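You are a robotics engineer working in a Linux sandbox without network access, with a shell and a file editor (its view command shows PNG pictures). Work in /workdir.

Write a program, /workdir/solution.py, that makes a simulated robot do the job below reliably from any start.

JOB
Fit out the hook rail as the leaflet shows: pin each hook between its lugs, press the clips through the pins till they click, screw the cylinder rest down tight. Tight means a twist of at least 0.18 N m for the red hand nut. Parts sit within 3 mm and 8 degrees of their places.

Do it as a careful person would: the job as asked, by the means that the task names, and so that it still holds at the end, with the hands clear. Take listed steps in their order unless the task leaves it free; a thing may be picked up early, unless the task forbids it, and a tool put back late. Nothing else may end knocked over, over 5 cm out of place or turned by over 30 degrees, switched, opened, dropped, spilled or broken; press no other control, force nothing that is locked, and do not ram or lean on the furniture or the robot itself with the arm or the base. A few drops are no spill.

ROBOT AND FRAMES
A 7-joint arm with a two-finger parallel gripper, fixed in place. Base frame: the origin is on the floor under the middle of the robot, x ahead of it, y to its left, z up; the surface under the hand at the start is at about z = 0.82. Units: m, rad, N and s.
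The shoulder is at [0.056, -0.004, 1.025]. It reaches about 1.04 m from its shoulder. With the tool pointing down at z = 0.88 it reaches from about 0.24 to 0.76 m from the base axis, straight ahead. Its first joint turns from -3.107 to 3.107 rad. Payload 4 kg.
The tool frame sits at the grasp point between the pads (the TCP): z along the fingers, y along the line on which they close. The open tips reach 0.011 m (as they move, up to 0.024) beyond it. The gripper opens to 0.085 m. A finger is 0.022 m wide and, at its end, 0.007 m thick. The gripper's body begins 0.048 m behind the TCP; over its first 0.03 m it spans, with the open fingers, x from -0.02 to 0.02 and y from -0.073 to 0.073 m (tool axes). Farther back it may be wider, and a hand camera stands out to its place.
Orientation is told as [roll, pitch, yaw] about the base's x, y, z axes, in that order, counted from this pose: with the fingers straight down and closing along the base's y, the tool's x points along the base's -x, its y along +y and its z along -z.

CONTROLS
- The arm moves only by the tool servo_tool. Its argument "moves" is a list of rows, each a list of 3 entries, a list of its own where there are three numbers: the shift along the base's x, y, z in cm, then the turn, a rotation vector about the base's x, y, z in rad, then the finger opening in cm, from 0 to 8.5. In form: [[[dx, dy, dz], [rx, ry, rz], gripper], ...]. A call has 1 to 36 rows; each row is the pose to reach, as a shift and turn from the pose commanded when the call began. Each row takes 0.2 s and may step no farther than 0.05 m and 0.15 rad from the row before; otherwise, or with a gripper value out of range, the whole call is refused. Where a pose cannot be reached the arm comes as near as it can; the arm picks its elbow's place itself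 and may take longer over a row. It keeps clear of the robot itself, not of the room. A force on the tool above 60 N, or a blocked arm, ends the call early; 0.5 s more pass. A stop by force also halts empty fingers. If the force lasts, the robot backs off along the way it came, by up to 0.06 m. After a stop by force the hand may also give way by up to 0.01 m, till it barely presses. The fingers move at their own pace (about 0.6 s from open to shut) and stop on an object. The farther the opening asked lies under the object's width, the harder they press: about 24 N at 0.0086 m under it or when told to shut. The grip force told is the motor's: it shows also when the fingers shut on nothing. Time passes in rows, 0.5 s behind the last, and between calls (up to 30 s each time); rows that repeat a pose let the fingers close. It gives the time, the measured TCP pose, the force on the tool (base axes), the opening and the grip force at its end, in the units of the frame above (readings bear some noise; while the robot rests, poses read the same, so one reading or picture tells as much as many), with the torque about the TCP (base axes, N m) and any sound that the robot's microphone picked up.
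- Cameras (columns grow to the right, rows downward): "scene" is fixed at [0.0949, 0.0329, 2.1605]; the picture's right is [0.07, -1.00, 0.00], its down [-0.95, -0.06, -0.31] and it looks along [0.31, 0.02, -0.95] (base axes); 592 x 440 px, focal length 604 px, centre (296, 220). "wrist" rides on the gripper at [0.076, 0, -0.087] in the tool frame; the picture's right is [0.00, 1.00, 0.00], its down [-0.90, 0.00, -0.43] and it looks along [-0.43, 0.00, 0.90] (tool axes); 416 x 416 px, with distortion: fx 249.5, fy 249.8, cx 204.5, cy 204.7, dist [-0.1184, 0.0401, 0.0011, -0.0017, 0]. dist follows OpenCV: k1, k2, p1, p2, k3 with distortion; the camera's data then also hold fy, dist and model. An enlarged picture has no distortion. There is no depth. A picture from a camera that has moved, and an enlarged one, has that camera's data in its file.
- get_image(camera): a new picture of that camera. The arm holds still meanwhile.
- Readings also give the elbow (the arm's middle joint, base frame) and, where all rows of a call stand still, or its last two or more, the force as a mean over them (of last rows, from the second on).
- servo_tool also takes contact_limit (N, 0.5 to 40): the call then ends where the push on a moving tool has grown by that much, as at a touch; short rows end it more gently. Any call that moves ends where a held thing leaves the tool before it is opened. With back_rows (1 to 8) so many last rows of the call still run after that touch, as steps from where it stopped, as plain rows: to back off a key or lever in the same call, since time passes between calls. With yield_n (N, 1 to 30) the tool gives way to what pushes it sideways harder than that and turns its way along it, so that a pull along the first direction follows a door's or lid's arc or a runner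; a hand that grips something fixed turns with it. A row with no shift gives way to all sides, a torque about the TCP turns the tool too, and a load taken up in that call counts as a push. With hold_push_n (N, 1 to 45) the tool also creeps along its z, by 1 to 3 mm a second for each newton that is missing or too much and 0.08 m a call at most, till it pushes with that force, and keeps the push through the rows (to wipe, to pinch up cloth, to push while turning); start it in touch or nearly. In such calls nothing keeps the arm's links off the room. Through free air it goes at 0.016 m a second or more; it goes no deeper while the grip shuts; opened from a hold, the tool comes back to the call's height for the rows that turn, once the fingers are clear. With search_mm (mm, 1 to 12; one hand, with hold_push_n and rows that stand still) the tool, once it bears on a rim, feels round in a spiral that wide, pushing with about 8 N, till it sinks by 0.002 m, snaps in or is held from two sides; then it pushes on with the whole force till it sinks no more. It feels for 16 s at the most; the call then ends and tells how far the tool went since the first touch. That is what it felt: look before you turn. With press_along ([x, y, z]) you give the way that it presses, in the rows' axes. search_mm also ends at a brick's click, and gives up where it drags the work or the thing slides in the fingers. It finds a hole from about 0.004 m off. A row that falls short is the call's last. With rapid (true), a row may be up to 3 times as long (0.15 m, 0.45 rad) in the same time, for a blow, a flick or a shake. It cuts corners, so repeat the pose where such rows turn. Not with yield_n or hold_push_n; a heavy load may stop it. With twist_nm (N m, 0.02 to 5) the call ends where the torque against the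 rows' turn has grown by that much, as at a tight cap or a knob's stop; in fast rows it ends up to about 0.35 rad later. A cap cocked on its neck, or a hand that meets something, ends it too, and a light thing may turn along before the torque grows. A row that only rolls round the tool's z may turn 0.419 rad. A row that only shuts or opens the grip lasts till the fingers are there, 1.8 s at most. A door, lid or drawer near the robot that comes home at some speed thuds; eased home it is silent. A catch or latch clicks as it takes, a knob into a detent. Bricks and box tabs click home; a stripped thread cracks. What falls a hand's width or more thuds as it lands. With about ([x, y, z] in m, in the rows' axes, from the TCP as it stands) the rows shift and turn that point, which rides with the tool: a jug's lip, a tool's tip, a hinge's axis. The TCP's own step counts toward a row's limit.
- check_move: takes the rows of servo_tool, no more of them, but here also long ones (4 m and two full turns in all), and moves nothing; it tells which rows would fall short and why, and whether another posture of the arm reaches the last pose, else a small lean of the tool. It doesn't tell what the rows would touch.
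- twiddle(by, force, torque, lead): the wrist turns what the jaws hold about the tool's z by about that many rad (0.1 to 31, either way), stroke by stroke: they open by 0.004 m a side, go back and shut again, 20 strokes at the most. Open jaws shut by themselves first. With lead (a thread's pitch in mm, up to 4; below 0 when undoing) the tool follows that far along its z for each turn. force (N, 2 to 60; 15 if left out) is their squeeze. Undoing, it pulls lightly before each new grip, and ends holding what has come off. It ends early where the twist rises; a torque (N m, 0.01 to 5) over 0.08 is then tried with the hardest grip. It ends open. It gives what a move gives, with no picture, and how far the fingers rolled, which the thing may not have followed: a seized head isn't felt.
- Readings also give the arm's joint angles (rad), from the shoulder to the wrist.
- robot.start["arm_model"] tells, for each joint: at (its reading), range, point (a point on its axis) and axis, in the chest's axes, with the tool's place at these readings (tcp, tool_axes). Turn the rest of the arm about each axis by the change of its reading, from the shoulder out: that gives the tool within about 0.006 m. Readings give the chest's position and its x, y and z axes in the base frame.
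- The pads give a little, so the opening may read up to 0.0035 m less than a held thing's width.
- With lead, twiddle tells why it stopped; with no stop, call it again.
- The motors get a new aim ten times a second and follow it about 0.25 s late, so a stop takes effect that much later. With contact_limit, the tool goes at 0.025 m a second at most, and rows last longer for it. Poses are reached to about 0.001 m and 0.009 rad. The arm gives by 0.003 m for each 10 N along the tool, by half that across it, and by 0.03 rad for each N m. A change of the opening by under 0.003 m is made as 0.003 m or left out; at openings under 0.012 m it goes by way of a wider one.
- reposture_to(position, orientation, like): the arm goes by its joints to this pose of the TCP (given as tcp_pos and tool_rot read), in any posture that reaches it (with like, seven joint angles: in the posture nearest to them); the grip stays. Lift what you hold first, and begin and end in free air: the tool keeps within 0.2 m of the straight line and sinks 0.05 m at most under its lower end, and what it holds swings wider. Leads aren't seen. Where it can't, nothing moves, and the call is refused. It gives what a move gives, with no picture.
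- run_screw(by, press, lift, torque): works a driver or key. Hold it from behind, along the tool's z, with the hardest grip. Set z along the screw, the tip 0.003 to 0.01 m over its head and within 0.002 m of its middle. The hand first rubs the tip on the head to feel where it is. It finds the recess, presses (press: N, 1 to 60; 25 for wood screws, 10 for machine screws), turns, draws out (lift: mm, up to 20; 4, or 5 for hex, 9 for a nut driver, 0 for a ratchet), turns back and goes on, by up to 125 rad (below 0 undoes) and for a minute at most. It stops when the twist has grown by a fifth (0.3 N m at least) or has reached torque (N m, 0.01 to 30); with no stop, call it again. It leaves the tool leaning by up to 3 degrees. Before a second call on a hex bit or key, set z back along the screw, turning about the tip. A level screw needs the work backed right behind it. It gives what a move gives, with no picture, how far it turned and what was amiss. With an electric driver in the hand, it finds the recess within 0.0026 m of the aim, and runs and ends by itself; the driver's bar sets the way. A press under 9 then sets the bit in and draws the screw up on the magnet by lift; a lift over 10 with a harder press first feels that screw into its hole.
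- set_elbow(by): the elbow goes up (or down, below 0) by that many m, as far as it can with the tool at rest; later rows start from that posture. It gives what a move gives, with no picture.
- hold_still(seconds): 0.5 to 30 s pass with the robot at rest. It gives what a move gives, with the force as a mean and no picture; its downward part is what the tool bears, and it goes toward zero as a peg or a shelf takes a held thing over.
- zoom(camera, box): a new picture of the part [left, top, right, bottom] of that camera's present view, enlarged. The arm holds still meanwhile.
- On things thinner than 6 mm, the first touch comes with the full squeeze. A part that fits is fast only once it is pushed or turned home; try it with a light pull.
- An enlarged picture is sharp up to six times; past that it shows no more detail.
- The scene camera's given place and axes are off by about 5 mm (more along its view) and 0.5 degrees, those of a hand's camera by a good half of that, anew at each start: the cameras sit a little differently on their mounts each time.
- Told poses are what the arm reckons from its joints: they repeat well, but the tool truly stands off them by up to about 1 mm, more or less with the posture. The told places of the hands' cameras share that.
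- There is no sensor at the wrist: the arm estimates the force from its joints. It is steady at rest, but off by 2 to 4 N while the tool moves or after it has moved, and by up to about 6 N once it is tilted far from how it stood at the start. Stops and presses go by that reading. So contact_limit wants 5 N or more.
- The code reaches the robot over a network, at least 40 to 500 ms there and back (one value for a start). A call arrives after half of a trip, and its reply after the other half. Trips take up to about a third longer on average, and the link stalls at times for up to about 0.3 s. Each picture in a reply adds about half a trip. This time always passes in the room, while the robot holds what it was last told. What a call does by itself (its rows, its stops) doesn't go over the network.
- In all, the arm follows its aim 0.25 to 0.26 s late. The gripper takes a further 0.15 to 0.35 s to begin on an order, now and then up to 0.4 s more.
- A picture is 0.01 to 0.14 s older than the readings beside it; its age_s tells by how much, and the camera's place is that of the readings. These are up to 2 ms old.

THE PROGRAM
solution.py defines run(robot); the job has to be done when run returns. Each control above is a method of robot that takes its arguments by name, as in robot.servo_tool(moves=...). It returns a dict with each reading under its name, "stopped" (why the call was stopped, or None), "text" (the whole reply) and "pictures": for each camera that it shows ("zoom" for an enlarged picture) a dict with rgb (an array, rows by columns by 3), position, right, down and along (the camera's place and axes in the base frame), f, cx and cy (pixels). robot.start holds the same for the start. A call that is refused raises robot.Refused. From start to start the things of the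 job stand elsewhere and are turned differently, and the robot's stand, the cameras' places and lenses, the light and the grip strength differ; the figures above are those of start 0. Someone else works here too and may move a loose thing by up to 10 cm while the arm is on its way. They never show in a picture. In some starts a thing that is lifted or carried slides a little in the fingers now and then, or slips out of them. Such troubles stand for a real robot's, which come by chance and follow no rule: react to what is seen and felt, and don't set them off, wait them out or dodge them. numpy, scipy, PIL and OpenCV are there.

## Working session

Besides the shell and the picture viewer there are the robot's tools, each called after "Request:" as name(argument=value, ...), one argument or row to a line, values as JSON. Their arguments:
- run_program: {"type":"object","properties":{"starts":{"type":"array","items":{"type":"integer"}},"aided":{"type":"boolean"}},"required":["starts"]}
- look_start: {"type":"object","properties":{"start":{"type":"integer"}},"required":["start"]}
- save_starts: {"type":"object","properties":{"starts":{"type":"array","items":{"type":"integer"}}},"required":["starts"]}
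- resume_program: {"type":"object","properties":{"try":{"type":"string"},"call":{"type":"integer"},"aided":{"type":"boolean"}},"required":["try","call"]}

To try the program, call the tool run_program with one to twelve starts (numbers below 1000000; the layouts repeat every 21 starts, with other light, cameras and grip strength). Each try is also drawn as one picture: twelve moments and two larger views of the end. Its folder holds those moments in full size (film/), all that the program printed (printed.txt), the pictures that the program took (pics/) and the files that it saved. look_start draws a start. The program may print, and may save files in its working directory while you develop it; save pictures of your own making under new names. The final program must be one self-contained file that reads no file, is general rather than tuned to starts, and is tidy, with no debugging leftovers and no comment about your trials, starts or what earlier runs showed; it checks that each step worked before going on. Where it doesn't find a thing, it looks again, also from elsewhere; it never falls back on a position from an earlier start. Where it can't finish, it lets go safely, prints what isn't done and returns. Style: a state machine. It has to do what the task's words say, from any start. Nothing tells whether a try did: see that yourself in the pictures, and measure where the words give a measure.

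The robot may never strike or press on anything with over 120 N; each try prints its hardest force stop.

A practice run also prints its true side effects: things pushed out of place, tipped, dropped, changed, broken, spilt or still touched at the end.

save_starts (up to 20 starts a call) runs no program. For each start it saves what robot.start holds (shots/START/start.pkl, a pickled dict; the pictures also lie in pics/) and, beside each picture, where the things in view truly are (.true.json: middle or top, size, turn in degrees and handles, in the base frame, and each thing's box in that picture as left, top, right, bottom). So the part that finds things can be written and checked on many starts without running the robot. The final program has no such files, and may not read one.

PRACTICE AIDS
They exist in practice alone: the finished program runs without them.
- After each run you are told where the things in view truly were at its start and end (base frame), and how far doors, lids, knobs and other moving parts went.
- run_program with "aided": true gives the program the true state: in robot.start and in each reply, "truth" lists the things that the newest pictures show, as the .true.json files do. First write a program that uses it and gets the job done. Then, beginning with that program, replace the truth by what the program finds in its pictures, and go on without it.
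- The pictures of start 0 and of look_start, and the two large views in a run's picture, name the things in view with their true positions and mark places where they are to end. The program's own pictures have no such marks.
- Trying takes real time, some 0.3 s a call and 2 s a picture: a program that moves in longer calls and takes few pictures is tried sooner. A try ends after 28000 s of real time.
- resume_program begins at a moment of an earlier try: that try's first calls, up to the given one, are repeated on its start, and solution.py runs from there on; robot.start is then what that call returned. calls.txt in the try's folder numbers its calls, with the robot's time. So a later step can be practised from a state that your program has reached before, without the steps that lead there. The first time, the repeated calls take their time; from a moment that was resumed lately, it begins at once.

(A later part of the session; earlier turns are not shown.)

```bash
cd /workdir; cat dev/a_core.py
```

```text
from functools import lru_cache

import cv2
import numpy as np
from scipy.optimize import least_squares
from scipy.spatial.transform import Rotation

MM = 1e-3
DEG = np.pi / 180
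X, Y, Z = np.eye(3)


# ---------------------------------------------------------------- poses (4 x 4 matrices)

def shift(x=0.0, y=0.0, z=0.0):
    T = np.eye(4)
    T[:3, 3] = x, y, z
    return T


def turn(vector):
    T = np.eye(4)
    T[:3, :3] = Rotation.from_rotvec(vector).as_matrix()
    return T


def mm(x=0.0, y=0.0, z=0.0):
    return shift(x * MM, y * MM, z * MM)


def placed(x, y, z, yaw):
    return shift(x, y, z) @ turn(Z * yaw)


def inv(T):
    return np.linalg.inv(T)


def apply(T, points):
    return np.asarray(points) @ T[:3, :3].T + T[:3, 3]


def rotvec(T):
    return Rotation.from_matrix(T[:3, :3]).as_rotvec()


def nudge(d):
    """The pose of a small shift d[:3] and turn d[3:]."""
    return shift(*d[:3]) @ turn(d[3:])


def offset(A, B):
    """Shift and turn that lead from pose A to pose B, in the axes of A."""
    D = inv(A) @ B
    return np.r_[D[:3, 3], rotvec(D)]


def heading(T):
    return np.arctan2(T[1, 0], T[0, 0])


def unit(v):
    return v / (np.linalg.norm(v, axis=-1, keepdims=True) + 1e-12)


def spread(x, y, z, roll, pitch, yaw):
    """Standard deviations of a pose, given in mm and degrees."""
    return np.array([x * MM, y * MM, z * MM, roll * DEG, pitch * DEG, yaw * DEG])


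# ---------------------------------------------------------------- solids (built in mm, as lists of faces)

def face(loop, normal=None):
    loop = np.asarray(loop, float)
    if normal is None:
        normal = unit(np.cross(loop - loop[0], np.roll(loop, -1, 0) - loop[0]).sum(0))
    return loop, np.asarray(normal, float)


def arc(cx, cy, r, start=0.0, stop=360.0, n=24):
    t = np.linspace(start, stop, n, endpoint=abs(stop - start) < 360) * DEG
    return [(cx + r * np.cos(a), cy + r * np.sin(a)) for a in t]


def skin(rings, caps=True):
    """Faces between successive closed rings of points; each ring runs counter-clockwise about the way onward."""
    rings = np.asarray(rings, float)
    n = rings.shape[1]
    faces = [face([a[i], a[(i + 1) % n], b[(i + 1) % n], b[i]])
             for a, b in zip(rings, rings[1:]) for i in range(n)]
    return faces + ([face(rings[0][::-1]), face(rings[-1])] if caps else [])


def lift(outline, axis, level):
    """Points of an outline in the plane across an axis (0: y, z; 1: z, x; 2: x, y)."""
    points = np.c_[np.full(len(outline), float(level)), np.asarray(outline, float)]
    return np.roll(points, axis, axis=1)


def prism(outline, axis, low, high, holes=()):
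    faces = []
    for k, loop in enumerate([outline, *holes]):
        loop = np.asarray(loop, float)
        if (cv2.contourArea(loop.astype(np.float32), True) > 0) == (k > 0):
            loop = loop[::-1]
        a, b = lift(loop, axis, low), lift(loop, axis, high)
        faces += skin([a, b], False) + [face(a[::-1], -np.eye(3)[axis]), face(b, np.eye(3)[axis])]
    return faces


def rectangle(x0, x1, y0, y1):
    return [(x0, y0), (x1, y0), (x1, y1), (x0, y1)]


def box(x0, x1, y0, y1, z0, z1):
    return prism(rectangle(x0, x1, y0, y1), 2, z0, z1)


def lathe(profile, axis, centre=(0, 0), n=24):
    return skin([lift(arc(*centre, r, n=n), axis, level) for level, r in profile])


def wire(path, radius, n=10):
    """A round wire along a path in the y, z plane."""
    points = lift(path, 0, 0)
    along = unit(np.diff(points, axis=0))
    along = unit(np.vstack([along[:1], along[:-1] + along[1:], along[-1:]]))
    ring = np.array(arc(0, 0, radius, n=n))
    return skin([p + ring[:, :1] * X + ring[:, 1:] * np.cross(t, X) for p, t in zip(points, along)])


def moved(faces, x=0.0, y=0.0, z=0.0, mirror=False):
    sign = np.array([-1.0 if mirror else 1.0, 1, 1])
    return [((loop + (x, y, z))[::int(sign[0])] * sign, normal * sign) for loop, normal in faces]


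class Model:
    """The edges of a solid, to be matched with pictures, and its triangles, which hide edges."""

    def __init__(self, faces, plain=()):
        edges, triangles = {}, []
        for loop, normal in faces:
            for a, b in zip(loop, np.roll(loop, -1, 0)):
                ka, kb = tuple(np.round(a, 3)), tuple(np.round(b, 3))
                if ka != kb:
                    edges.setdefault((min(ka, kb), max(ka, kb)), [a, b]).append(normal)
        for loop, normal in [*faces, *plain]:
            triangles += [(loop[0], a, b, normal) for a, b in zip(loop[1:], loop[2:])]
        edges = np.array([e[:4] for e in edges.values() if len(e) >= 4]).reshape(-1, 4, 3)
        self.a, self.b, self.n1, self.n2 = edges[:, 0] * MM, edges[:, 1] * MM, edges[:, 2], edges[:, 3]
        self.sharp = (self.n1 * self.n2).sum(1) < np.cos(38 * DEG)
        triangles = np.array(triangles)
        self.corners, self.normals = triangles[:, :3] * MM, triangles[:, 3]
        self.points = np.unique(self.corners.reshape(-1, 3), axis=0)
        self.centre = (self.points.min(0) + self.points.max(0)) / 2
        self.radius = np.linalg.norm(self.points - self.centre, axis=1).max()

    def edge_points(self, eye, step):
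        """Points along the edges that face the eye, their directions, and which of them are on the outline."""
        f1, f2 = ((eye - self.a) * self.n1).sum(1) > 0, ((eye - self.a) * self.n2).sum(1) > 0
        keep = np.flatnonzero((f1 != f2) | (self.sharp & f1))
        way = self.b[keep] - self.a[keep]
        ends = np.cumsum(np.linalg.norm(way, axis=1))
        s = np.arange(step / 2, ends[-1], step)
        i = np.searchsorted(ends, s)
        along = unit(way[i])
        return self.b[keep][i] - along * (ends[i] - s)[:, None], along, (f1 != f2)[keep][i]

    def hides(self, eye, points):
        """Which of the points the solid hides from the eye. Fans of triangles count with their sign."""
        c = self.corners[((eye - self.corners[:, 0]) * self.normals).sum(1) > 0] - eye
        rays = (points - eye).astype(np.float32)
        sides = [np.cross(c[:, k], c[:, (k + 1) % 3]) for k in range(3)]
        volume = (sides[0] * c[:, 2]).sum(1)
        sign = np.sign(volume)
        u, v, w = (rays @ (s * sign[:, None]).T.astype(np.float32) for s in sides)
        nearer = 1 - 0.25 * MM / np.linalg.norm(rays, axis=1, keepdims=True)
        hit = (u > 0) & (v > 0) & (w > 0) & (np.abs(volume) < (u + v + w) * nearer)
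        return hit @ -sign > 0.5


# ---------------------------------------------------------------- pictures

class View:
    """A picture without distortion and the pose of its camera (axes: right, down, along)."""

    def __init__(self, picture, mount=np.eye(4)):
        self.f, self.centre = picture["f"], np.array([picture["cx"], picture["cy"]]) - PIXEL_ORIGIN
        self.rgb = np.ascontiguousarray(picture["rgb"])
        told = shift(*picture["position"])
        axes = np.array([picture["right"], picture["down"], picture["along"]]).T
        told[:3, :3] = Rotation.from_matrix(axes).as_matrix()
        self.told, self.pose = told, told @ mount
        self.size = np.array(self.rgb.shape[1::-1])
        self.tone = np.log(cv2.GaussianBlur(self.rgb.astype(np.float32), (0, 0), 0.9) + 25)
        self.occluders = []

    @property
    def eye(self):
        return self.pose[:3, 3]

    def project(self, points):
        q = (np.asarray(points) - self.eye) @ self.pose[:3, :3]
        return q[..., :2] / np.maximum(q[..., 2:], 1e-3) * self.f + self.centre

    def ray(self, pixels):
        q = (np.asarray(pixels, float) - self.centre) / self.f
        return unit(np.concatenate([q, np.ones_like(q[..., :1])], -1) @ self.pose[:3, :3].T)

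    def on_level(self, pixels, z):
        d = self.ray(pixels)
        return self.eye + d * (z - self.eye[2]) / d[..., 2:]

    def inside(self, pixels, margin=3):
        return ((pixels > margin) & (pixels < self.size - 1 - margin)).all(-1)

    def pixel(self, point):
        """The width of a pixel at a point."""
        return max((point - self.eye) @ self.pose[:3, 2], 0.02) / self.f


PIXEL_ORIGIN = 0.5


def sample(image, pixels):
    grid = pixels.reshape(len(pixels), -1, 2).astype(np.float32)
    values = cv2.remap(image, grid, None, cv2.INTER_LINEAR, borderMode=cv2.BORDER_REPLICATE)
    return values.reshape(pixels.shape[:-1] + image.shape[2:])


class Outline:
    """The visible edge points of a model in a view, and how they move across their edges with its pose."""

    def __init__(self, view, model, T, others=(), gap=4.0):
        self.view = view
        eye = apply(inv(T), view.eye)
        nearest = apply(T, model.centre)
        self.scale = view.pixel(nearest)
        local, along, rim = model.edge_points(eye, gap * self.scale)
        points = apply(T, local)
        pixels = view.project(points)
        tangent = view.project(points + along @ T[:3, :3].T * 0.1 * MM) - pixels
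        keep = np.flatnonzero(view.inside(pixels) & (np.linalg.norm(tangent, axis=1) * self.scale > 0.025 * MM))
        for solid, S in [(model, T), *others, *view.occluders]:
            if len(keep):
                keep = keep[~solid.hides(apply(inv(S), view.eye), apply(inv(S), points[keep]))]
        self.local, self.points, self.pixels, self.rim = local[keep], points[keep], pixels[keep], rim[keep]
        self.tangent = unit(tangent[keep])
        self.normal = self.tangent[:, ::-1] * (1, -1)
        q = (self.points - view.eye) @ view.pose[:3, :3]
        inward = np.c_[self.normal, -(self.normal * q[:, :2]).sum(1) / q[:, 2]] * view.f / q[:, 2:]
        self.gradient = inward @ view.pose[:3, :3].T
        own = self.gradient @ T[:3, :3]
        self.jacobian = np.c_[own, np.cross(self.local, own)]

    def __len__(self):
        return len(self.points)

    def response(self, reach):
        """How much of an edge the picture has at each whole pixel across each point, from -reach to reach."""
        across = np.arange(-reach - 1, reach + 2)[None, :, None] * self.normal[:, None]
        line = sum(sample(self.view.tone, self.pixels[:, None] + across + k * self.tangent[:, None])
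                   for k in (-3, -1.5, 0, 1.5, 3)) / 5
        slope = line[:, 2:] - line[:, :-2]
        grey = slope.mean(2, keepdims=True)
        return np.sqrt(grey[..., 0] ** 2 + 4 * ((slope - grey) ** 2).mean(2))

    def peaks(self, reach):
        """Strength (0 to 1) and exact place of the edges found across each point."""
        r = self.response(reach + 1)
        left, mid, right = r[:, :-2], r[:, 1:-1], r[:, 2:]
        top = (mid > left) & (mid >= right)
        place = np.arange(-reach, reach + 1) + np.where(top, (right - left) / (4 * mid - 2 * left - 2 * right + 1e-9), 0)
        return top * mid ** 2 / (mid ** 2 + 0.045 ** 2), place


def covariance(sigma, frame=np.eye(4)):
    """The covariance of a pose whose errors are independent about a frame that rides with it."""
    A = np.kron(np.eye(2), frame[:3, :3])
    A[:3, 3:] = np.cross(frame[:3, 3], frame[:3, :3].T).T
    return (A * sigma ** 2) @ A.T


class Fit:
    """The pose near a guess at which a model's edges best match the pictures.

    quality is the share of its visible edges that the pictures bear out, and count their number.
    """

    def __init__(self, views, model, guess, prior, others=(), starts=100, rounds=3):
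        prior = covariance(prior) if prior.ndim == 1 else prior
        self.pose, self.covariance, self.quality, self.count = guess, prior, 0.0, 0
        self.information = np.linalg.inv(prior)
        random = np.random.default_rng(0)
        for k in range(rounds):
            outlines = [Outline(v, model, self.pose, others) for v in views]
            outlines = [o for o in outlines if len(o) > 3]
            if not outlines:
                self.quality, self.count = 0.0, 0
                return
            root = np.linalg.cholesky(prior) / 3.5 ** k
            steps = random.normal(size=(max(starts >> 2 * k, 1), 6)) @ root.T
            steps[0] = 0
            self.pose = self.pose @ nudge(self.descend(outlines, root, steps, offset(self.pose, guess)))

    def descend(self, outlines, root, steps, mean):
        """Runs many trial steps downhill on the edges found, and returns the best."""
        J = np.vstack([o.jacobian for o in outlines])
        width = np.linalg.norm(J @ root, axis=1)
        reach = int(min(2.5 * np.percentile(width, 90), 110)) + 5
        strength, place = (np.vstack(a) for a in zip(*(o.peaks(reach) for o in outlines)))
        best = np.argsort(-strength, axis=1)[:, :3 + reach // 8]
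        strength, place = (np.take_along_axis(a, best, 1).astype(np.float32) for a in (strength, place))
        pairs = (J[:, :, None] * J[:, None]).reshape(-1, 36)
        for share in (0.45, 0.35, 0.25, 0.17, 0.1, 0.05, 0.02, 0, 0):
            blur = np.maximum(width * share, 1.1).astype(np.float32)
            miss = place - (steps @ J.T).astype(np.float32)[..., None]
            weight = strength * np.exp(-0.5 * (miss / blur[:, None]) ** 2)
            match = weight.max(2)
            miss = (weight ** 2 * miss).sum(2) / ((weight ** 2).sum(2) + 1e-12)
            weight = match / (4 * blur ** 2)
            H = (weight @ pairs).reshape(-1, 6, 6) + self.information
            pull = (weight * miss) @ J + (mean - steps) @ self.information
            steps = steps + np.linalg.solve(H, pull[..., None])[..., 0]
        k = np.argmax(match.sum(1) / 4 - 0.5 * ((steps - mean) @ self.information * (steps - mean)).sum(1))
        self.quality, self.count, self.covariance = float(match[k].mean()), len(J), np.linalg.inv(H[k])
        return steps[k]
```

```bash
cd /workdir; cat dev/b_models.py dev/c_arm.py
```

```text
# ---------------------------------------------------------------- the kit and the hand (mm)
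# Rail: origin on the table under the stud, x to the right, y to the back. Hooks: origin in the eye, x along
# its hole, open toward -y. Pin: origin under the head, x toward the tip, the flat toward -z. Clip: origin at
# the straight leg's end, the wavy leg toward +y. Rest and nut: origin at the foot of the hole.

TABLE = 0.82
RAIL_TOP, PIN_LEVEL, STUD_TOP = 66.0, 79.0, 82.9
LUG_CENTRE, LUG_GAP, LUG_OUTER = 104.9, 6.95, 11.05
PIN_LENGTH, HEAD_LENGTH, HEAD_RADIUS, HEAD_FLAT, SHANK_RADIUS, CROSS_HOLE = 42.75, 9.8, 11.0, 6.95, 5.0, 30.75
REST_THICKNESS, NUT_HEIGHT = 3.9, 20.0


class Shape:
    """A model to find in pictures, and boxes (x0, x1, y0, y1, z0, z1, optionally a pose) to keep clear of."""

    def __init__(self, faces, boxes, plain=()):
        self.model = Model(faces, plain)
        limits = np.array([b[:6] for b in boxes], float).reshape(-1, 3, 2) * MM
        self.halves = np.abs(limits[..., 1] - limits[..., 0]) / 2
        self.boxes = np.array([(b[6] if len(b) > 6 else np.eye(4)) @ shift(*c) for b, c in zip(boxes, limits.mean(2))])


def both_sides(boxes):
    return [*boxes, *((-b[1], -b[0], *b[2:]) for b in boxes)]


def rail_shape():
    top, c, gap, outer = RAIL_TOP, LUG_CENTRE, LUG_GAP, LUG_OUTER
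    plate = [(-14.45, top), (16.55, top), (16.55, 91), (-6.1, 91), (-11.45, 88.6), (-14.45, 83.1)]
    hole = [arc(0, PIN_LEVEL, 5.55)]
    blocks = [(c - gap, c + gap, 13.55, 16.55, top, 90.99), (15.85, 19.55, -13.75, 13.75, top, 69.05),
              (135.9, 167.6, -49.7, 49.7, 0, 11.5), (135.8, 165.2, 16.2, 28.75, 11.5, 57.5),
              (135.8, 165.2, -28.75, -16.2, 11.5, 57.5)]
    half = prism(plate, 0, c - outer, c - gap, hole) + prism(plate, 0, c + gap, c + outer, hole)
    half += prism([(top, c + outer), (71.45, c + outer), (71.45, 124), (top, 131)], 1, -11, 11)
    half += [f for b in blocks for f in box(*b)]
    shelf = (-19.9, 19.9, -35.7, -16.35, 62.9, 65.65)
    tube = (arc(13.75, 63.05, 2.95, 0, 90, 4) + arc(-13.75, 63.05, 2.95, 90, 180, 4)
            + arc(-13.75, 37.05, 2.95, 180, 270, 4) + arc(13.75, 37.05, 2.95, 270, 360, 4))
    faces = (half + moved(half, mirror=True) + prism(tube, 0, -168.9, 168.9) + box(*shelf)
             + lathe([(top, 4.03), (STUD_TOP - 1.4, 4.03), (STUD_TOP, 2.9)], 2))
    blocks += [(c - outer, c - gap, -14.5, 16.6, top, 91), (c + gap, c + outer, -14.5, 16.6, top, 91),
               (c + outer, 124, -11, 11, top, 71.5), (124, 128, -11, 11, top, 70),
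               (136, 167, -17, 17, 0, 35), (147, 156, -44, 44, 11, 15)]
    return Shape(faces, both_sides(blocks) + [shelf, (-170, 170, -16.7, 16.7, 34, top), (-4, 4, -4, 4, top, STUD_TOP)])


def hook_shape(stem, strap, boxes):
    eye = [(stem + 4, 13), (9, 13), (13, 9), (13, -13), (-13, -13), (-13, 9), (-9, 13), (stem, 13)]
    return Shape(prism(eye + strap, 0, -6, 6, [arc(0, 0, 5.5)]), [(-6, 6, *b) for b in [(-13, 13, -13, 13), *boxes]])


def pin_shape():
    cut = np.degrees(np.arcsin(HEAD_FLAT / HEAD_RADIUS))
    faces = prism(arc(0, 0, HEAD_RADIUS, -cut, 180 + cut, 22), 0, -HEAD_LENGTH, 0)
    faces += lathe([(0, SHANK_RADIUS), (39, SHANK_RADIUS), (PIN_LENGTH, 3.1)], 0)
    ring = np.array(arc(CROSS_HOLE, 0, 2.25, n=12))
    mouth = np.c_[ring, np.sqrt(SHANK_RADIUS ** 2 - ring[:, 1] ** 2) + 0.05]
    faces += skin([mouth - (0, 0, 0.02), mouth]) + skin([mouth * (1, 1, -1), (mouth - (0, 0, 0.02)) * (1, 1, -1)])
    return Shape(faces, [(-HEAD_LENGTH, 0, -10.5, 10.5, -HEAD_FLAT, 10), (0, PIN_LENGTH, -4.5, 4.5, -4.5, 4.5)])


CLIP_PATH = [(0, 0.4), (0, 37.8), *arc(9.45, 37.8, 9.45, 165, -45, 11), (10.6, 26.3), (3.4, 20.2), (6.0, 14.6), (6.4, 10.9),
             (4.8, 6.8), (7.8, 0.4)]


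def rest_shape():
    plate = [(-15, -32.4), (15, -32.4), (15, 11), (11, 15), (-11, 15), (-15, 11)]
    band = arc(0, -182.4, 150, 66.3, 113.7, 17) + arc(0, -182.4, 147, 113.7, 66.3, 17)
    pieces = [(-12.6, 12.6, 146.6, 150, 0, 16, mm(y=-182.4) @ turn(Z * a * DEG)) for a in (-19, -9.5, 0, 9.5, 19)]
    return Shape(prism(plate, 2, 0, REST_THICKNESS, [arc(0, 0, 4.2)]) + prism(band, 2, 0, 15.9),
                 [(-15, 15, -32.4, 15, 0, REST_THICKNESS), *pieces])


def nut_shape():
    t = np.arange(48) * np.pi / 24
    lobes = 14.15 + np.cos(6 * t)
    rings = [np.c_[(lobes - d) * np.cos(t), (lobes - d) * np.sin(t), np.full(48, z)]
             for d, z in [(1.7, 8.2), (0.5, 8.7), (0, 9.9), (0, 18.3), (0.5, 19.5), (1.7, NUT_HEIGHT)]]
    faces = skin(rings) + lathe([(0, 8.3), (8.2, 8.3)], 2)
    faces += prism(arc(0, 0, 5.4), 2, NUT_HEIGHT, NUT_HEIGHT + 0.05, [arc(0, 0, 4.25)])
    return Shape(faces, [(-8, 8, -8, 8, 0, 8), *((-8, 8, -13.3, 13.3, 8, NUT_HEIGHT, turn(Z * a * DEG)) for a in (0, 60, 120))])


POCKETS = (33.0, -33.0)
CRADLES, SLOTS = (-55.0, 0.0), (-25.0, 31.0)


def hook_block_shape():
    base = (-64.85, 64.85, -31.9, 31.9, 0, 7)
    faces, boxes = box(*base), [base]
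    for x in POCKETS:
        faces += moved(prism(rectangle(-14.8, 14.8, -20, 20), 2, 7, 17.1, [rectangle(-7.3, 7.3, -14.3, 14.3)]), x)
        boxes += [(x - 14.8, x + 14.8, -20, 20, 7, 17.1)]
    return Shape(faces, boxes)


def pin_block_shape():
    base = (-84.9, 84.9, -54.9, 54.9, 0, 7.3)
    faces, boxes = box(*base), [base]
    fork = [(7.3, -11.9), (23.7, -11.9), (23.7, -5.7), (17.7, -5.7), (17.7, 5.7), (23.7, 5.7), (23.7, 11.9), (7.3, 11.9)]
    for x in CRADLES:
        boxes += [(x - 11.7, x + 11.7, -30.2, -21.2, 7.3, 16)]
        faces += box(*boxes[-1])
        for y in (-12.2, 13.8):
            faces += moved(prism(fork, 1, y - 2.9, y + 2.9), x)
            boxes += [(x - 11.9, x + 11.9, y - 2.9, y + 2.9, 7.3, 23.7)]
    for y in SLOTS:
        faces += moved(prism(rectangle(-10, 10, -12, 12), 2, 7.3, 24.6, [rectangle(-1.9, 1.9, -5.7, 5.7)]), 55, y)
        boxes += [(45, 65, y - 12, y + 12, 7.3, 24.6)]
    return Shape(faces, boxes)


RAIL = rail_shape()
SHEET = turn(X * 60 * DEG)
LEAFLET = Shape([(apply(SHEET, loop) + (0, 0, 5), apply(SHEET, normal)) for loop, normal in box(-210, 210, 0, 297, -3, 0)],
                [(-215, 215, -2, 305, -60, 8, SHEET), (-215, 215, 20, 200, 0, 20)])
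CYLINDER_HOOK = hook_shape(1, arc(-12.95, 59.9, 13.95, 0, 180, 9) + [(-26.9, 44), (-30.9, 44)]
                           + arc(-12.95, 59.9, 17.95, 180, 0, 9), [(1, 5, 13, 60), (-31, -27, 44, 60), (-31, 5, 60, 78)])
HOSE_HOOK = hook_shape(2, arc(-4, 29.85, 6, 0, 90, 4) + arc(-18, 45.9, 10.05, 270, 180, 4) + [(-28.05, 61.85), (-24, 61.85)]
                       + arc(-18, 45.9, 6, 180, 270, 4) + arc(-4, 29.85, 10, 90, 0, 4),
                       [(2, 6, 13, 36), (-26, 4, 35, 41), (-28, -24, 40, 62)])
PIN = pin_shape()
CLIP = Shape(wire(CLIP_PATH, 1.19), [(-1.2, 1.2, -1.2, 9, -0.5, 26), (-1.2, 1.2, -1.2, 19.9, 26, 48.5)])
REST, NUT = rest_shape(), nut_shape()
HOOK_BLOCK, PIN_BLOCK = hook_block_shape(), pin_block_shape()

CAMERA = mm(76.2, 0, -86.0) @ turn(Z * 90 * DEG) @ turn(X * -25.5 * DEG)


def reach_of_tips(opening):
    """How far the finger tips reach beyond the TCP at an opening (both in mm)."""
    return np.sqrt(57.15 ** 2 - (opening / 2 - 4.9) ** 2) - 32.2


OPEN_PADS = Model([f for a, b, tip in [(42.63, 44.1, 8.1), (44.1, 49.25, 8.11)] for y in ((a, b), (-b, -a))
                   for f in box(-10.9, 10.9, *y, -25.6, tip)])


@lru_cache(maxsize=None)
def hand_shape(opening):
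    """The hand in the tool frame at an opening in mm. The pads look 3.5 mm shorter than they reach."""
    w, tip = opening / 2, reach_of_tips(opening)

    def fingers(end):
        one = [(-11, 11, w, w + 6.6, tip - 37.5, end), (-8, 8, w + 6.6, w + 13.7, tip - 40.5, tip - 6.5),
               (-19.5, 19.5, min(w, 6 + w / 2), w + 15, -80, tip - 39.5), (-14, 14, w + 6, w + 35, tip - 63.5, tip - 38.5),
               (-14, 14, 20, 73, -95, tip - 61.5)]
        return one + [(*b[:2], -b[3], -b[2], *b[4:]) for b in one] + [(-20, 20, -40, 40, -78, -48)]

    behind = [(-38, 38, -42, 42, -135, -76), (38, 104, -16, 16, -125, -74), (-59, -38, -20, 20, -135, -78),
              (-42, 88, -48, 48, -200, -126), (-50, 50, -50, 50, -330, -200)]
    return Shape([f for b in fingers(tip - 3.5) for f in box(*b)], fingers(tip) + behind)


# ---------------------------------------------------------------- the arm

DOWN = np.diag([-1.0, 1.0, -1.0, 1.0])


class Trouble(Exception):
    """A step did not work; the state machine looks again and retries."""


class Kinematics:
    def __init__(self, start, tool):
        model, chest = start["arm_model"], np.array(start["chest position"])
        self.at, self.limits = np.array(model["at"]), np.array(model["range"])
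        self.axes, self.points = unit(np.array(model["axis"])), np.array(model["point"]) + chest
        self.tool, self.shoulder = tool, self.points[0]

    def forward(self, q):
        T, axes, points = np.eye(4), [], []
        turns = Rotation.from_rotvec(self.axes * (q - self.at)[:, None]).as_matrix()
        for axis, point, R in zip(self.axes, self.points, turns):
            axes.append(T[:3, :3] @ axis)
            points.append(T[:3, :3] @ point + T[:3, 3])
            T[:3, 3] += T[:3, :3] @ (point - R @ point)
            T[:3, :3] = T[:3, :3] @ R
        T = T @ self.tool
        return T, np.vstack([np.cross(axes, T[:3, 3] - np.array(points)).T, np.transpose(axes)])

    def bearing(self, point):
        return np.arctan2(point[1] - self.shoulder[1], point[0] - self.shoulder[0])

    def solve(self, goal, q=None, margin=0.08):
        """Joint angles for a tool pose, near q or else with the elbow up; None if there are none."""
        if q is None:
            q = np.array([self.bearing(goal[:3, 3]), 0.6, 0, 1.3, 0, 1.2, 0])
            q[6] = -rotvec(inv(self.forward(q)[0]) @ goal)[2]
        low, high = self.limits[:, 0] + margin, self.limits[:, 1] - margin
        for _ in range(40):
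            q = np.clip(q, low, high)
            T, J = self.forward(q)
            error = np.r_[goal[:3, 3] - T[:3, 3], rotvec(goal @ inv(T))]
            if np.abs(error).max() < 1e-3:
                return q
            free = np.ones(7)
            for _ in range(3):
                A = J * free
                step = A.T @ np.linalg.solve(A @ A.T + 1e-4 * np.eye(6), error)
                stuck = ((q >= high) & (step > 0)) | ((q <= low) & (step < 0))
                if not stuck.any():
                    break
                free[stuck] = 0
            q = q + step * min(1, 0.35 / (np.abs(step).max() + 1e-9))
        return None


def twist(T):
    """The part of a rotation that is about the vertical."""
    return np.arctan2(T[1, 0] - T[0, 1], T[0, 0] + T[1, 1])


def wrap(angle):
    return (angle + np.pi) % (2 * np.pi) - np.pi


def between(A, B, step=0.045, turn_step=0.12, extra_turn=0.0):
    """Poses from A (left out) to B; the turn about the vertical is the short one, plus extra_turn."""
    spin = twist(B @ inv(A)) + extra_turn
    lean = rotvec(turn(-Z * spin) @ B @ inv(A))
    way = B[:3, 3] - A[:3, 3]
    n = int(np.ceil(max(np.linalg.norm(way) / step, np.hypot(spin, np.linalg.norm(lean)) / turn_step, 1e-6)))
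    poses = []
    for t in np.arange(1, n + 1) / n:
        poses.append(turn(Z * spin * t) @ turn(lean * t) @ A)
        poses[-1][:3, 3] = A[:3, 3] + way * t
    return poses


def looking_at(point, side, lean, distance, aside=10 * DEG):
    """The tool pose from which the camera sees a point from a distance.

    side is the compass direction from the tool to its camera, lean the angle of the sight line from straight
    down toward the fingers' side, aside the angle by which the point lies off the picture's middle, away from them.
    """
    T = turn(Z * (side + np.pi)) @ turn(Y * (25.5 * DEG - lean - aside)) @ DOWN
    sight = apply(turn(Z * (side + np.pi)) @ turn(-Y * lean), -Z)
    return shift(*(point - distance * sight - apply(T, CAMERA[:3, 3]))) @ T


class Arm:
    """Moves and pictures. Tool poses are kept in the frame of the wrist camera's readings."""

    def __init__(self, robot):
        self.robot, self.reading = robot, robot.start
        self.bias, self.mount = np.zeros(3), np.eye(4)
        self.order = 85.0
        self.heard = ""
        self.kinematics = Kinematics(robot.start, self.pose)

    @property
    def pose(self):
        T = shift(*(self.reading["tcp_pos"] + self.bias))
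        T[:3, :3] = Rotation.from_euler("xyz", self.reading["tool_rot"]).as_matrix()
        return T @ DOWN

    @property
    def opening(self):
        return self.reading["opening"] / MM

    @property
    def force(self):
        return np.array(self.reading.get("mean force", self.reading["force"]))

    def call(self, name, **arguments):
        try:
            self.reading = getattr(self.robot, name)(**arguments)
        except self.robot.Refused as refusal:
            raise Trouble(f"{name} was refused: {refusal}") from None
        self.heard += str(self.reading.get("sound", ""))
        return self.reading["stopped"]

    def winding(self, T):
        """How far the camera of a tool pose is turned from facing away from the base."""
        return wrap(twist(T @ DOWN) - np.pi - self.kinematics.bearing(T[:3, 3]))

    def extra_turn(self, goal):
        """The whole turns to add to the short way round, so that the wrist stays within its range."""
        now, there = self.winding(self.pose), self.winding(goal)
        now += 2 * np.pi * round((self.reading["joint angles"][6] - now) / (2 * np.pi))
        there = min((w for w in there + 2 * np.pi * np.arange(-1, 2) if abs(w) < np.pi + 0.15), key=lambda w: abs(w - now))
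        swing = wrap(self.kinematics.bearing(goal[:3, 3]) - self.kinematics.bearing(self.pose[:3, 3]))
        return 2 * np.pi * round((there - now + swing - twist(goal @ inv(self.pose))) / (2 * np.pi))

    def follow(self, poses, **options):
        """Runs along the poses and comes to rest; returns why the arm stopped early, if it did."""
        while poses:
            now = self.pose
            poses = between(now, poses[0], 0.049, 0.14) + poses[1:]
            turned = np.cumsum([np.linalg.norm(rotvec(a @ inv(b))) for a, b in zip(poses, [now] + poses)])
            n = min(34, int((turned < 2).sum()))
            batch, poses = poses[:n], poses[n:]
            rows = [[((T[:3, 3] - now[:3, 3]) * 100).tolist(), rotvec(T @ inv(now)).tolist(), self.order / 10]
                    for T in batch + batch[-1:] * (0 if poses else 2)]
            if self.call("servo_tool", moves=rows, **options):
                return self.reading["stopped"]
        return None

    def move(self, goal, step=0.045, extra_turn=0.0, **options):
        """A straight move that has to arrive."""
        stopped = self.follow(between(self.pose, goal, step, extra_turn=extra_turn), **options)
        error = offset(self.pose, goal)
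        if stopped or np.linalg.norm(error[:3]) > 6 * MM or np.linalg.norm(error[3:]) > 3 * DEG:
            raise Trouble(f"the arm did not get there ({stopped or 'out of reach'})")

    def aim(self, goal, way, point):
        """Lines a point of the tool up with its place at the goal, across the way that it will go next.

        The arm ignores steps under a millimetre, so each correction is made with a short run-up.
        """
        way = unit(way)
        for _ in range(5):
            miss = apply(goal, point) - apply(self.pose, point)
            if np.linalg.norm(np.cross(miss, way)) < 0.25 * MM and np.linalg.norm(offset(self.pose, goal)[3:]) < 0.6 * DEG:
                return
            target = self.pose @ nudge(offset(self.pose, goal) * 0.85)
            if self.follow([shift(*(-3 * MM * way)) @ target, target]):
                raise Trouble(f"the arm stopped ({self.reading['stopped']})")

    def grip(self, opening):
        self.order = float(np.clip(opening, 0, 85))
        self.call("servo_tool", moves=[[[0, 0, 0], [0, 0, 0], self.order / 10]] * 4)

    def view(self, point, half):
        """An enlarged wrist picture of a point with `half` metres around it."""
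        q = apply(inv(self.pose @ CAMERA @ self.mount), point)
        lens = self.robot.start["pictures"]["wrist"]
        size = np.array(lens["rgb"].shape[1::-1])
        slope = q[:2] / max(q[2], 0.02)
        k1, k2 = lens.get("dist", (0, 0))[:2]
        r2 = min(slope @ slope, 1.0)
        centre = slope * (1 + k1 * r2 + k2 * r2 ** 2) * lens["f"] + (lens["cx"], lens["cy"])
        reach = np.clip(half / max(q[2], 0.02) * lens["f"], size.min() / 12, size.min() / 2 - 0.1)
        centre = np.clip(centre, reach + 0.05, size - reach - 0.05)
        reply = self.robot.zoom(camera="wrist", box=np.r_[centre - reach, centre + reach].tolist())
        view = View(reply["pictures"]["zoom"], self.mount)
        view.tool = view.told @ inv(CAMERA)
        view.occluders = [(hand_shape(round(self.opening)).model, view.tool)]
        self.bias = view.tool[:3, 3] - self.reading["tcp_pos"]
        return view

    def reposture(self, goal):
        """Goes to a pose high above the table by the joints, into the plain elbow-up posture."""
        like = self.kinematics.solve(goal)
        if like is None:
            raise Trouble("a pose is out of reach")
        angles = Rotation.from_matrix((goal @ DOWN)[:3, :3]).as_euler("xyz")
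        self.call("reposture_to", position=(goal[:3, 3] - self.bias).tolist(), orientation=angles.tolist(), like=like.tolist())
        self.call("hold_still", seconds=0.5)
```

```bash
cd /workdir; cat dev/d_find.py dev/e_place.py
```

```text
# ---------------------------------------------------------------- finding things from above
# A finish tells how a thing's log colour differs from what lies round it; None stands for any difference.

WOOD, STEEL, RED, PAPER = np.array([11, -11, 0]), np.array([-5, 0, 5]), np.array([2.2, -2.2, 0]), np.array([-7, 0, 7])


def covered(view, solids):
    """The pixels that the hand and the given solids (model, pose) cover."""
    mask = np.zeros(view.rgb.shape[:2], np.uint8)
    for model, T in [*view.occluders, *solids]:
        for triangle in np.clip(view.project(apply(T, model.corners)), -2e4, 2e4).round().astype(np.int32):
            cv2.fillConvexPoly(mask, triangle, 1)
    return cv2.dilate(mask, np.ones((3, 3), np.uint8)) > 0


def rim_pairs(model, lie, count=36):
    """Pairs of points just inside and outside the outline of a lying model, seen from above."""
    reach = np.clip(model.radius / 14, 2.5 * MM, 12 * MM)
    up = lie[2, :3]
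    eye = model.centre + up * 5 + 0.01
    points, along, _ = model.edge_points(eye, model.radius / 60)
    across = unit(np.cross(along, up))
    points, across = np.vstack([points, points]), np.vstack([across, -across])
    seen = ~model.hides(eye, points + up * 0.5 * MM)

    def within(distance):
        return model.hides(eye, points + across * distance + unit(points - eye) * 0.5)

    rim = np.flatnonzero(seen & within(-0.8 * MM) & ~within(0.6 * MM) & ~within(reach))
    depth = np.where(within(-reach) & within(-reach * 1.5), reach, 1.2 * MM)
    rim = rim[np.linspace(0, len(rim) - 1, count).astype(int)]
    return apply(lie, np.array([points - across * depth[:, None], points + across * reach])[:, rim]), reach


def search(view, model, lie, finish, hidden, count=3):
    """Likely poses, best first, of a model that lies on the table as `lie` does: a list of (score, pose)."""
    pairs, reach = rim_pairs(model, lie)
    middle = apply(lie, model.centre) * (1, 1, 0)
    pairs = (pairs - middle + Z * TABLE).astype(np.float32)
    pixel = view.pixel(view.on_level(view.size / 2, TABLE))
    step = max(reach, 1.5 * pixel)
    yaws = np.arange(0, 2 * np.pi, min(1.5 * step / model.radius, 20 * DEG))
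    grid = np.mgrid[0:view.size[0]:step / pixel, 0:view.size[1]:step / pixel].reshape(2, -1).T
    grid = grid[view.ray(grid)[:, 2] < -0.5]
    spots = view.on_level(grid, TABLE + apply(lie, model.centre)[2])[:, :2]
    axes = view.pose[:3, :3].astype(np.float32)

    def rate(trials, image, points):
        c, s = np.cos(trials[:, 2:, None]), np.sin(trials[:, 2:, None])
        x = c * points[..., 0] - s * points[..., 1] + trials[:, :1, None] - np.float32(view.eye[0])
        y = s * points[..., 0] + c * points[..., 1] + trials[:, 1:2, None] - np.float32(view.eye[1])
        z = points[..., 2] - np.float32(view.eye[2])
        u, v, depth = (x * a[0] + y * a[1] + z * a[2] for a in axes.T)
        column, row = (np.clip(q / depth * view.f + float(o) + 1.5, 0, n + 1).astype(np.int32)
                       for q, o, n in zip((u, v), view.centre, view.size))
        values = image[row, column]
        return np.nan_to_num(np.clip(values[:, 0] - values[:, 1], 0, 1), nan=0.3).mean(1)

    if finish is None:
        change = view.tone - np.log(cv2.medianBlur(view.rgb, int(20 * MM / pixel) * 2 + 1).astype(np.float32) + 25)
        likeness = np.minimum(np.hypot(change.mean(2) / 0.17, (change[..., 0] - change[..., 2]) / 0.1), 1.5)
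    else:
        likeness = view.tone @ finish.astype(np.float32)
    soft, sharp = (np.pad(np.where(hidden, np.nan, cv2.GaussianBlur(likeness, (0, 0), blur)), 1, constant_values=np.nan)
                   for blur in (0.35 * step / pixel, 0.4))
    trials = np.c_[np.tile(spots, (len(yaws), 1)), np.repeat(yaws, len(spots))].astype(np.float32)
    scores = np.concatenate([rate(part, soft, pairs[:, ::3]) for part in np.array_split(trials, len(yaws))])
    trials = trials[np.argsort(-scores)[:6000]]
    trials = trials[np.argsort(-rate(trials, soft, pairs))[:300]]
    random, size = np.random.default_rng(0), np.array([step, step, step / model.radius])
    for share in (0.5, 0.4, 0.3, 0.2, 0.1):
        moves = random.normal(size=(len(trials), 16, 3)) * size * share
        moves[:, 0] = 0
        near = (trials[:, None] + moves).astype(np.float32)
        scores = rate(near.reshape(-1, 3), sharp, pairs).reshape(len(trials), -1)
        trials, scores = near[np.arange(len(near)), scores.argmax(1)], scores.max(1)
    found = []
    while len(found) < count and scores.max() > 0.45:
        x, y, yaw = best = trials[scores.argmax()].astype(float)
        found.append((float(scores.max()), placed(x, y, TABLE, yaw) @ shift(*-middle) @ lie))
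        scores[(np.linalg.norm(trials[:, :2] - best[:2], axis=1) < model.radius / 2) & (np.cos(trials[:, 2] - yaw) > 0)] = 0
    return found


# ---------------------------------------------------------------- things, and keeping clear of them

class Thing:
    """Something on the table.

    lies are the ways it can rest on the table, homes its places in its holder, and pose where it is
    (None while that is not known).
    """

    def __init__(self, name, shape, finish=None, lies=(np.eye(4),), holder=None, homes=()):
        self.name, self.shape, self.finish, self.lies = name, shape, finish, lies
        self.holder, self.homes = holder, homes
        self.pose = self.last_seen = None
        self.misses = []
        self.fitted = False

    @property
    def centre(self):
        return apply(self.pose, self.shape.model.centre)

    def lose(self):
        if self.pose is not None:
            self.last_seen, self.pose = self.centre, None


class Obstacles:
    def __init__(self, things):
        self.boxes = np.concatenate([np.zeros((0, 4, 4))] + [t.pose @ t.shape.boxes for t in things])
        self.halves = np.concatenate([np.zeros((0, 3))] + [t.shape.halves for t in things])
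        self.extents = (np.abs(self.boxes[:, :3, :3]) * self.halves[:, None]).sum(2)

    def clearance(self, shape, T, far=20 * MM, table=True):
        """How far a shape keeps from the obstacles and the table, up to `far`; below zero where it cuts them."""
        boxes = T @ shape.boxes
        extents = (np.abs(boxes[:, :3, :3]) * shape.halves[:, None]).sum(2)
        least = min(far, (boxes[:, 2, 3] - extents[:, 2]).min() - TABLE) if table else far
        apart = self.boxes[:, :3, 3] - boxes[:, None, :3, 3]
        i, j = np.nonzero((np.abs(apart) < extents[:, None] + self.extents + far).all(2))
        if not len(i):
            return least
        A, B = boxes[i, :3, :3], self.boxes[j, :3, :3]
        a, b = A.transpose(0, 2, 1), B.transpose(0, 2, 1)
        axes = unit(np.concatenate([a, b, np.cross(a[:, :, None], b[:, None]).reshape(-1, 9, 3)], 1))
        gaps = (np.abs(axes @ apart[i, j, :, None]) - np.abs(axes @ A) @ shape.halves[i, :, None]
                - np.abs(axes @ B) @ self.halves[j, :, None])
        return min(least, np.where(np.linalg.norm(axes, axis=2) > 0.5, gaps[..., 0], -1).max(1).min())


# ---------------------------------------------------------------- the workplace

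FLAT = spread(4, 4, 1, 0.2, 0.2, 3)
SEEN = 0.42


def angle_between(a, b):
    return np.arccos(np.clip(unit(a) @ unit(b), -1, 1))


class Workplace(Arm):
    """The arm together with what it knows of the table: where things are, and how to get about among them."""

    def __init__(self, robot):
        super().__init__(robot)
        flip = turn(Z * np.pi)
        self.rail, self.leaflet = Thing("hook rail", RAIL, STEEL), Thing("leaflet", LEAFLET, PAPER)
        self.blocks = [Thing("hook block", HOOK_BLOCK, WOOD), Thing("pin block", PIN_BLOCK, WOOD)]
        pockets = [mm(x, 0, 20.6) @ way for x in POCKETS for way in (np.eye(4), flip)]
        cradles = [mm(x, 0, 22.8) @ turn(Z * way * DEG) @ mm(-20.4) for x in CRADLES for way in (90, -90)]
        slots = [mm(55, y, 7.9) @ way @ mm(y=-3) for y in SLOTS for way in (np.eye(4), flip)]

        def on_either_side(height):
            return [mm(z=height) @ turn(Y * side * 90 * DEG) for side in (1, -1)]

        self.hooks = [Thing(name, shape, None, [mm(z=13), *on_either_side(6)], self.blocks[0], pockets)
                      for name, shape in (("cylinder hook", CYLINDER_HOOK), ("hose hook", HOSE_HOOK))]
        self.pins = [Thing(f"{side} pin", PIN, None, [mm(z=7) @ turn(Y * 2.5 * DEG)], self.blocks[1], cradles)
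                     for side in ("left", "right")]
        self.clips = [Thing(f"{side} clip", CLIP, None, on_either_side(1.2), self.blocks[1], slots) for side in ("left", "right")]
        self.rest, self.nut = Thing("cylinder rest", REST, STEEL), Thing("hand nut", NUT, RED)
        self.loose = [*self.blocks, self.rest, self.nut, *self.hooks, *self.clips, *self.pins]
        self.held, self.hold = None, None

    def around(self, *but):
        return [t for t in [self.rail, self.leaflet, *self.loose] if t.pose is not None and t is not self.held and t not in but]

    def solids(self, point, *but):
        """What may hide a point from the camera."""
        near = [t for t in self.around(self.leaflet, *but) if np.linalg.norm(t.centre - point) < t.shape.model.radius + 0.1]
        carried = [(self.held.shape.model, self.pose @ self.hold)] if self.held not in (None, *but) else []
        return [(t.shape.model, t.pose) for t in near] + carried

    # ------------------------------------------------------------ getting about

    def room(self, obstacles, T):
        """How far the hand, and what it holds, keep from everything at a tool pose."""
        room = obstacles.clearance(hand_shape(round(self.opening)), T)
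        return min(room, obstacles.clearance(self.held.shape, T @ self.hold)) if self.held else room

    def reachable(self, T):
        return self.kinematics.solve(T) is not None

    def travel(self, goal):
        """Goes to a pose straight, or else up, across and down at the lowest level that is free."""
        start, obstacles, extra = self.pose, Obstacles(self.around()), self.extra_turn(goal)
        leave, arrive = (min(self.room(obstacles, T) - 1 * MM, 6 * MM) for T in (start, goal))
        near = not extra and np.linalg.norm(offset(start, goal) / spread(60, 60, 60, 30, 30, 30)) < 1

        def free(A, B, margin, extra=0.0):
            return all(self.room(obstacles, T) > margin for T in between(A, B, 12 * MM, 0.08, extra))

        def raised(T, level):
            """The pose at a level, drawn toward the base as far as the arm needs."""
            for inward in np.arange(0, 0.16, 0.03):
                P = shift(*(-inward * unit(T[:3, 3] * (1, 1, 0)) + Z * (level - T[2, 3]))) @ T
                if self.reachable(P):
                    return P
            return None

        if free(start, goal, min(leave, arrive) if near else 12 * MM, extra):
            return self.move(goal, extra_turn=extra)
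        for level in min(start[2, 3], goal[2, 3]) + np.arange(0.02, 0.36, 0.025):
            A, B = (raised(T, level) if T[2, 3] < level else T for T in (start, goal))
            if A is not None and B is not None and free(A, B, 12 * MM, extra) and free(start, A, leave) and free(B, goal, arrive):
                if A is not start:
                    self.move(A)
                self.move(B, extra_turn=extra)
                return self.move(goal) if B is not goal else None
        raise Trouble("there is no free way for the hand")

    def look_down_on(self, point, slant=0.0):
        """A picture of the table round a point, from high above."""
        outward, obstacles = self.kinematics.bearing(point), Obstacles(self.around())
        for lean in (slant, slant - 12 * DEG, slant - 24 * DEG, slant + 15 * DEG):
            for distance in (0.42, 0.36, 0.48):
                T = looking_at(np.r_[point[:2], TABLE], outward, lean, distance)
                if self.room(obstacles, T) > 15 * MM and self.reachable(T):
                    self.grip(85)
                    self.travel(T)
                    return self.view(np.r_[point[:2], TABLE], 0.17)
        return None

    def look_at(self, points, side, lean, half, thing, distance=0.21, unlike=()):
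        """A close picture of points of a thing, from about the given side and lean and unlike other views."""
        centre = (points.min(0) + points.max(0)) / 2
        solids, obstacles = self.solids(centre, thing), Obstacles(self.around())

        def sight(side, lean):
            return np.array([np.cos(side) * np.sin(lean), np.sin(side) * np.sin(lean), np.cos(lean)])

        options = []
        for s in side + np.arange(12) * 30 * DEG:
            for l in np.array([0, 25, 45]) * DEG:
                eye = centre + sight(s, l) * distance
                hidden = np.any([m.hides(apply(inv(T), eye), apply(inv(T), points)) for m, T in solids] + [0 * points[:, 0]], 0)
                cost = 2 * hidden.mean() + angle_between(sight(s, l), sight(side, lean)) + 0.1 * abs(wrap(s - side))
                cost += 2 * any(angle_between(eye - centre, v.eye - centre) < 35 * DEG for v in unlike)
                options += [(cost + extra, s, l, distance + extra / 4) for extra in (0, 0.25)]
        for _, s, l, d in sorted(options):
            T = looking_at(centre, s, l, d)
            if obstacles.clearance(hand_shape(85), T) > 12 * MM and self.reachable(T):
                self.travel(T)
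                if self.order < 85:
                    self.grip(85)
                return self.view(centre, half)
        raise Trouble(f"there is no place from which to look at the {thing.name}")

    # ------------------------------------------------------------ the rail, and the camera on its mount

    def see_pads(self):
        """Finds roughly how the camera sits on its mount, from the pads of the open fingers."""
        self.grip(85)
        views = [self.view(apply(self.pose, np.array([2, side * 45.5, -6]) * MM), 24 * MM) for side in (-1, 1)]
        for view in views:
            view.occluders = []
        fit = Fit(views, OPEN_PADS, views[0].tool, covariance(spread(3, 3, 3, 0.4, 0.4, 0.4), CAMERA), starts=300)
        if fit.quality < SEEN:
            raise Trouble("the fingers were not made out in the picture")
        self.mount = inv(CAMERA) @ inv(fit.pose) @ views[0].pose
        return fit

    def see_rail(self, view):
        """Looks for the rail, with its front to the robot, and for the leaflet behind it."""
        for _, guess in search(view, RAIL.model, np.eye(4), STEEL, covered(view, []), 4):
            if guess[:2, 1] @ guess[:2, 3] > 0:
                fit = max((Fit([view], RAIL.model, guess @ mm(x), spread(12, 4, 1, 0.1, 0.1, 1.5), starts=60)
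                           for x in range(-60, 61, 20)), key=lambda f: f.quality)
                if fit.quality > 0.55:
                    self.rail.pose = fit.pose
                    break
        else:
            return False
        for _, guess in search(view, LEAFLET.model, np.eye(4), PAPER, covered(view, [(RAIL.model, self.rail.pose)])):
            if guess[:2, 1] @ self.rail.pose[:2, 1] > 0.8:
                fit = Fit([view], LEAFLET.model, guess, spread(20, 8, 1, 0.3, 0.1, 2.5))
                if fit.quality > 0.55:
                    self.leaflet.pose = fit.pose
                    return True
        return False

    def measure_rail(self, pads):
        """Looks at the rail from all round, and solves for its pose together with the camera's mount."""
        sightings = []
        for x, side, lean, distance, half in [(0, 90, 0, 0.36, 0.18), (-1, 180, 45, 0.2, 0.06), (-1, 60, 0, 0.2, 0.06),
                                              (1, 120, 25, 0.2, 0.06), (1, 0, 45, 0.2, 0.06), (0, -60, 45, 0.22, 0.07)]:
            spot = apply(self.rail.pose, np.array([[x * LUG_CENTRE, 0, PIN_LEVEL]]) * MM)
            view = self.look_at(spot, heading(self.rail.pose) + side * DEG, lean * DEG, half, self.rail, distance)
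            frame = inv(self.rail.pose) @ shift(*spot[0])
            fit = Fit([view], RAIL.model, self.rail.pose, covariance(spread(2, 2, 2.5, 0.6, 0.6, 0.6), frame))
            if fit.quality > SEEN:
                sightings.append((view, fit))
        if len(sightings) < 4:
            raise Trouble("the rail was not made out from close by")
        slack = covariance(spread(0.2, 0.2, 0.2, 0.02, 0.02, 0.02))

        def misfit(d):
            mount, rail = self.mount @ nudge(d[:6]), self.rail.pose @ nudge(d[6:])
            pairs = [(fit, inv(view.pose) @ fit.pose, inv(view.told @ mount) @ rail) for view, fit in sightings]
            pairs.append((pads, inv(CAMERA @ self.mount), inv(CAMERA @ mount)))
            return np.concatenate([np.linalg.solve(np.linalg.cholesky(fit.covariance + slack), offset(seen, due))
                                   for fit, seen, due in pairs])

        d = least_squares(misfit, np.zeros(12), x_scale=MM, loss="soft_l1", f_scale=2).x
        self.mount, self.rail.pose = self.mount @ nudge(d[:6]), self.rail.pose @ nudge(d[6:])

    # ------------------------------------------------------------ the loose things

    def review(self, view, wanted=None):
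        """Checks the loose things in a picture from above, and looks in it for those that are missing."""
        for thing in self.loose:
            if thing.fitted:
                continue
            if thing.pose is not None and self.gone(view, thing):
                for other in self.loose:
                    if other.holder is thing and not other.fitted and self.at_home(other):
                        other.lose()
                thing.lose()
            if thing.pose is None:
                thing.pose = self.spot(view, thing, thing is wanted)

    def at_home(self, thing):
        return thing.pose is not None and thing.holder is not None and thing.holder.pose is not None and any(
            np.linalg.norm(offset(thing.holder.pose @ home, thing.pose)[:3]) < 6 * MM for home in thing.homes)

    def gone(self, view, thing):
        """Whether the picture shows the place of a thing, and the thing is not there."""
        points = apply(thing.pose, thing.shape.model.points)
        if self.at_home(thing) or view.inside(view.project(points), 8).mean() < 0.7:
            return False
        fit = Fit([view], thing.shape.model, thing.pose, FLAT / 3, self.solids(thing.centre, thing), 10, 1)
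        return fit.count > 15 and fit.quality < SEEN

    def spot(self, view, thing, thorough):
        """Where a picture from above seems to show a thing, if anywhere."""
        model, holder, rod = thing.shape.model, thing.holder, thing.shape is PIN
        homes = [holder.pose @ home for home in thing.homes] if holder and holder.pose is not None else []
        rivals = [t.centre for t in self.around(thing) if t.shape is thing.shape or (thing in self.hooks and t in self.hooks)]

        def new(T):
            centre = apply(T, model.centre)
            return (all(np.linalg.norm(centre - c) > (12 * MM if rod else 25 * MM) for c in rivals)
                    and all(np.linalg.norm(offset(miss, T) / spread(8, 8, 12, 60, 60, 60)) > 1 for miss in thing.misses)
                    and view.inside(view.project(centre), 10) and 0.25 < np.linalg.norm(centre[:2]) < 1)

        guesses, least = [(0.85, T) for T in homes if new(T) and not rod], 0.0
        if not guesses and (thorough or rod or not holder):
            least = SEEN if thorough or not rod else 0.5
            hidden = covered(view, [(t.shape.model, t.pose) for t in self.around(*self.blocks, thing)])
            for lie in thing.lies:
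                guesses += [g for g in search(view, model, lie, thing.finish, hidden, 4) if g[0] > (0.55 if thorough else 0.72)]
        best, rating = None, 0.0
        for score, T in guesses:
            T = min([H for H in homes if np.linalg.norm(offset(H, T) / spread(9, 9, 40, 30, 30, 15)) < 1] or [T],
                    key=lambda H: np.linalg.norm(offset(H, T)))
            if new(T):
                fit = Fit([view], model, T, FLAT / (3 if any(T is H for H in homes) else 1), self.solids(T[:3, 3], thing), 30, 2)
                if fit.quality > least and fit.quality + score / 2 > rating:
                    best, rating = fit.pose, fit.quality + score / 2
        return best

    def stations(self):
        """Points over which the camera covers the table round the rail."""
        spots = [(0, -70), (-290, -60), (290, -60), (0, -270), (-290, -270), (290, -270), (330, 170), (-330, 170),
                 (-540, -100), (540, -100)]
        return [apply(self.rail.pose, np.array([x, y, 0]) * MM) for x, y in spots]

    def inspect(self, thing):
        """Measures a thing from two sides, starting from where it is thought to be; returns the views."""
        model, views = thing.shape.model, []
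        first = heading(thing.pose) + np.pi
        second = min((first + k * np.pi / 2 for k in (-1, 1)), key=lambda s: abs(wrap(s - self.kinematics.bearing(thing.centre))))
        for side, lean, least in ((first, 45 * DEG, SEEN - 0.05), (second, 25 * DEG, SEEN)):
            points = apply(thing.pose, model.points[np.linspace(0, len(model.points) - 1, 30).astype(int)])
            views.append(self.look_at(points, side, lean, model.radius + 9 * MM, thing, unlike=views))
            if not self.refit(thing, views, spread(3, 3, 4, 3, 4, 4), least):
                return None
        return views

    def refit(self, thing, views, sigma, least=SEEN):
        """Fits a thing anew to the views; a pin may be rolled any way round."""
        model, others = thing.shape.model, self.solids(thing.centre, thing)
        middle = shift(*(model.centre * (X if thing.shape is PIN else 1)))
        fit = Fit(views, model, thing.pose, covariance(sigma, middle), others)
        if thing.shape is PIN and sigma[3] > 2 * DEG:
            rolls = [Fit(views, model, fit.pose @ turn(X * roll * DEG), covariance(spread(1.5, 1.5, 2, 10, 3, 2), middle), others, 40, 2)
                     for roll in range(0, 360, 30)]
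            fit = Fit(views, model, max(rolls, key=lambda f: f.quality).pose, covariance(spread(1, 1, 1, 6, 2, 2), middle), others)
        if fit.quality > least:
            thing.pose = fit.pose
        return fit.quality > least

    def locate(self, thing):
        """Finds a thing for certain: where it was, else near there, else anywhere on the table."""
        spots = self.stations()
        near = thing.centre if thing.pose is not None else thing.last_seen
        if near is not None:
            spots = [near] + sorted(spots, key=lambda s: np.linalg.norm(s - near))
        for slant, spot in [(0.0, s) for s in spots] + [(-30 * DEG, s) for s in spots[:5]]:
            view = self.look_down_on(spot, slant)
            for _ in range(4 if view else 0):
                self.review(view, thing)
                if thing.pose is None:
                    break
                guess = thing.pose
                views = self.inspect(thing)
                if views:
                    thing.misses = []
                    return views
                thing.misses.append(guess)
                thing.lose()
                view = self.look_down_on(spot, slant)
        thing.misses = []
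        raise Trouble(f"the {thing.name} was not found")
```

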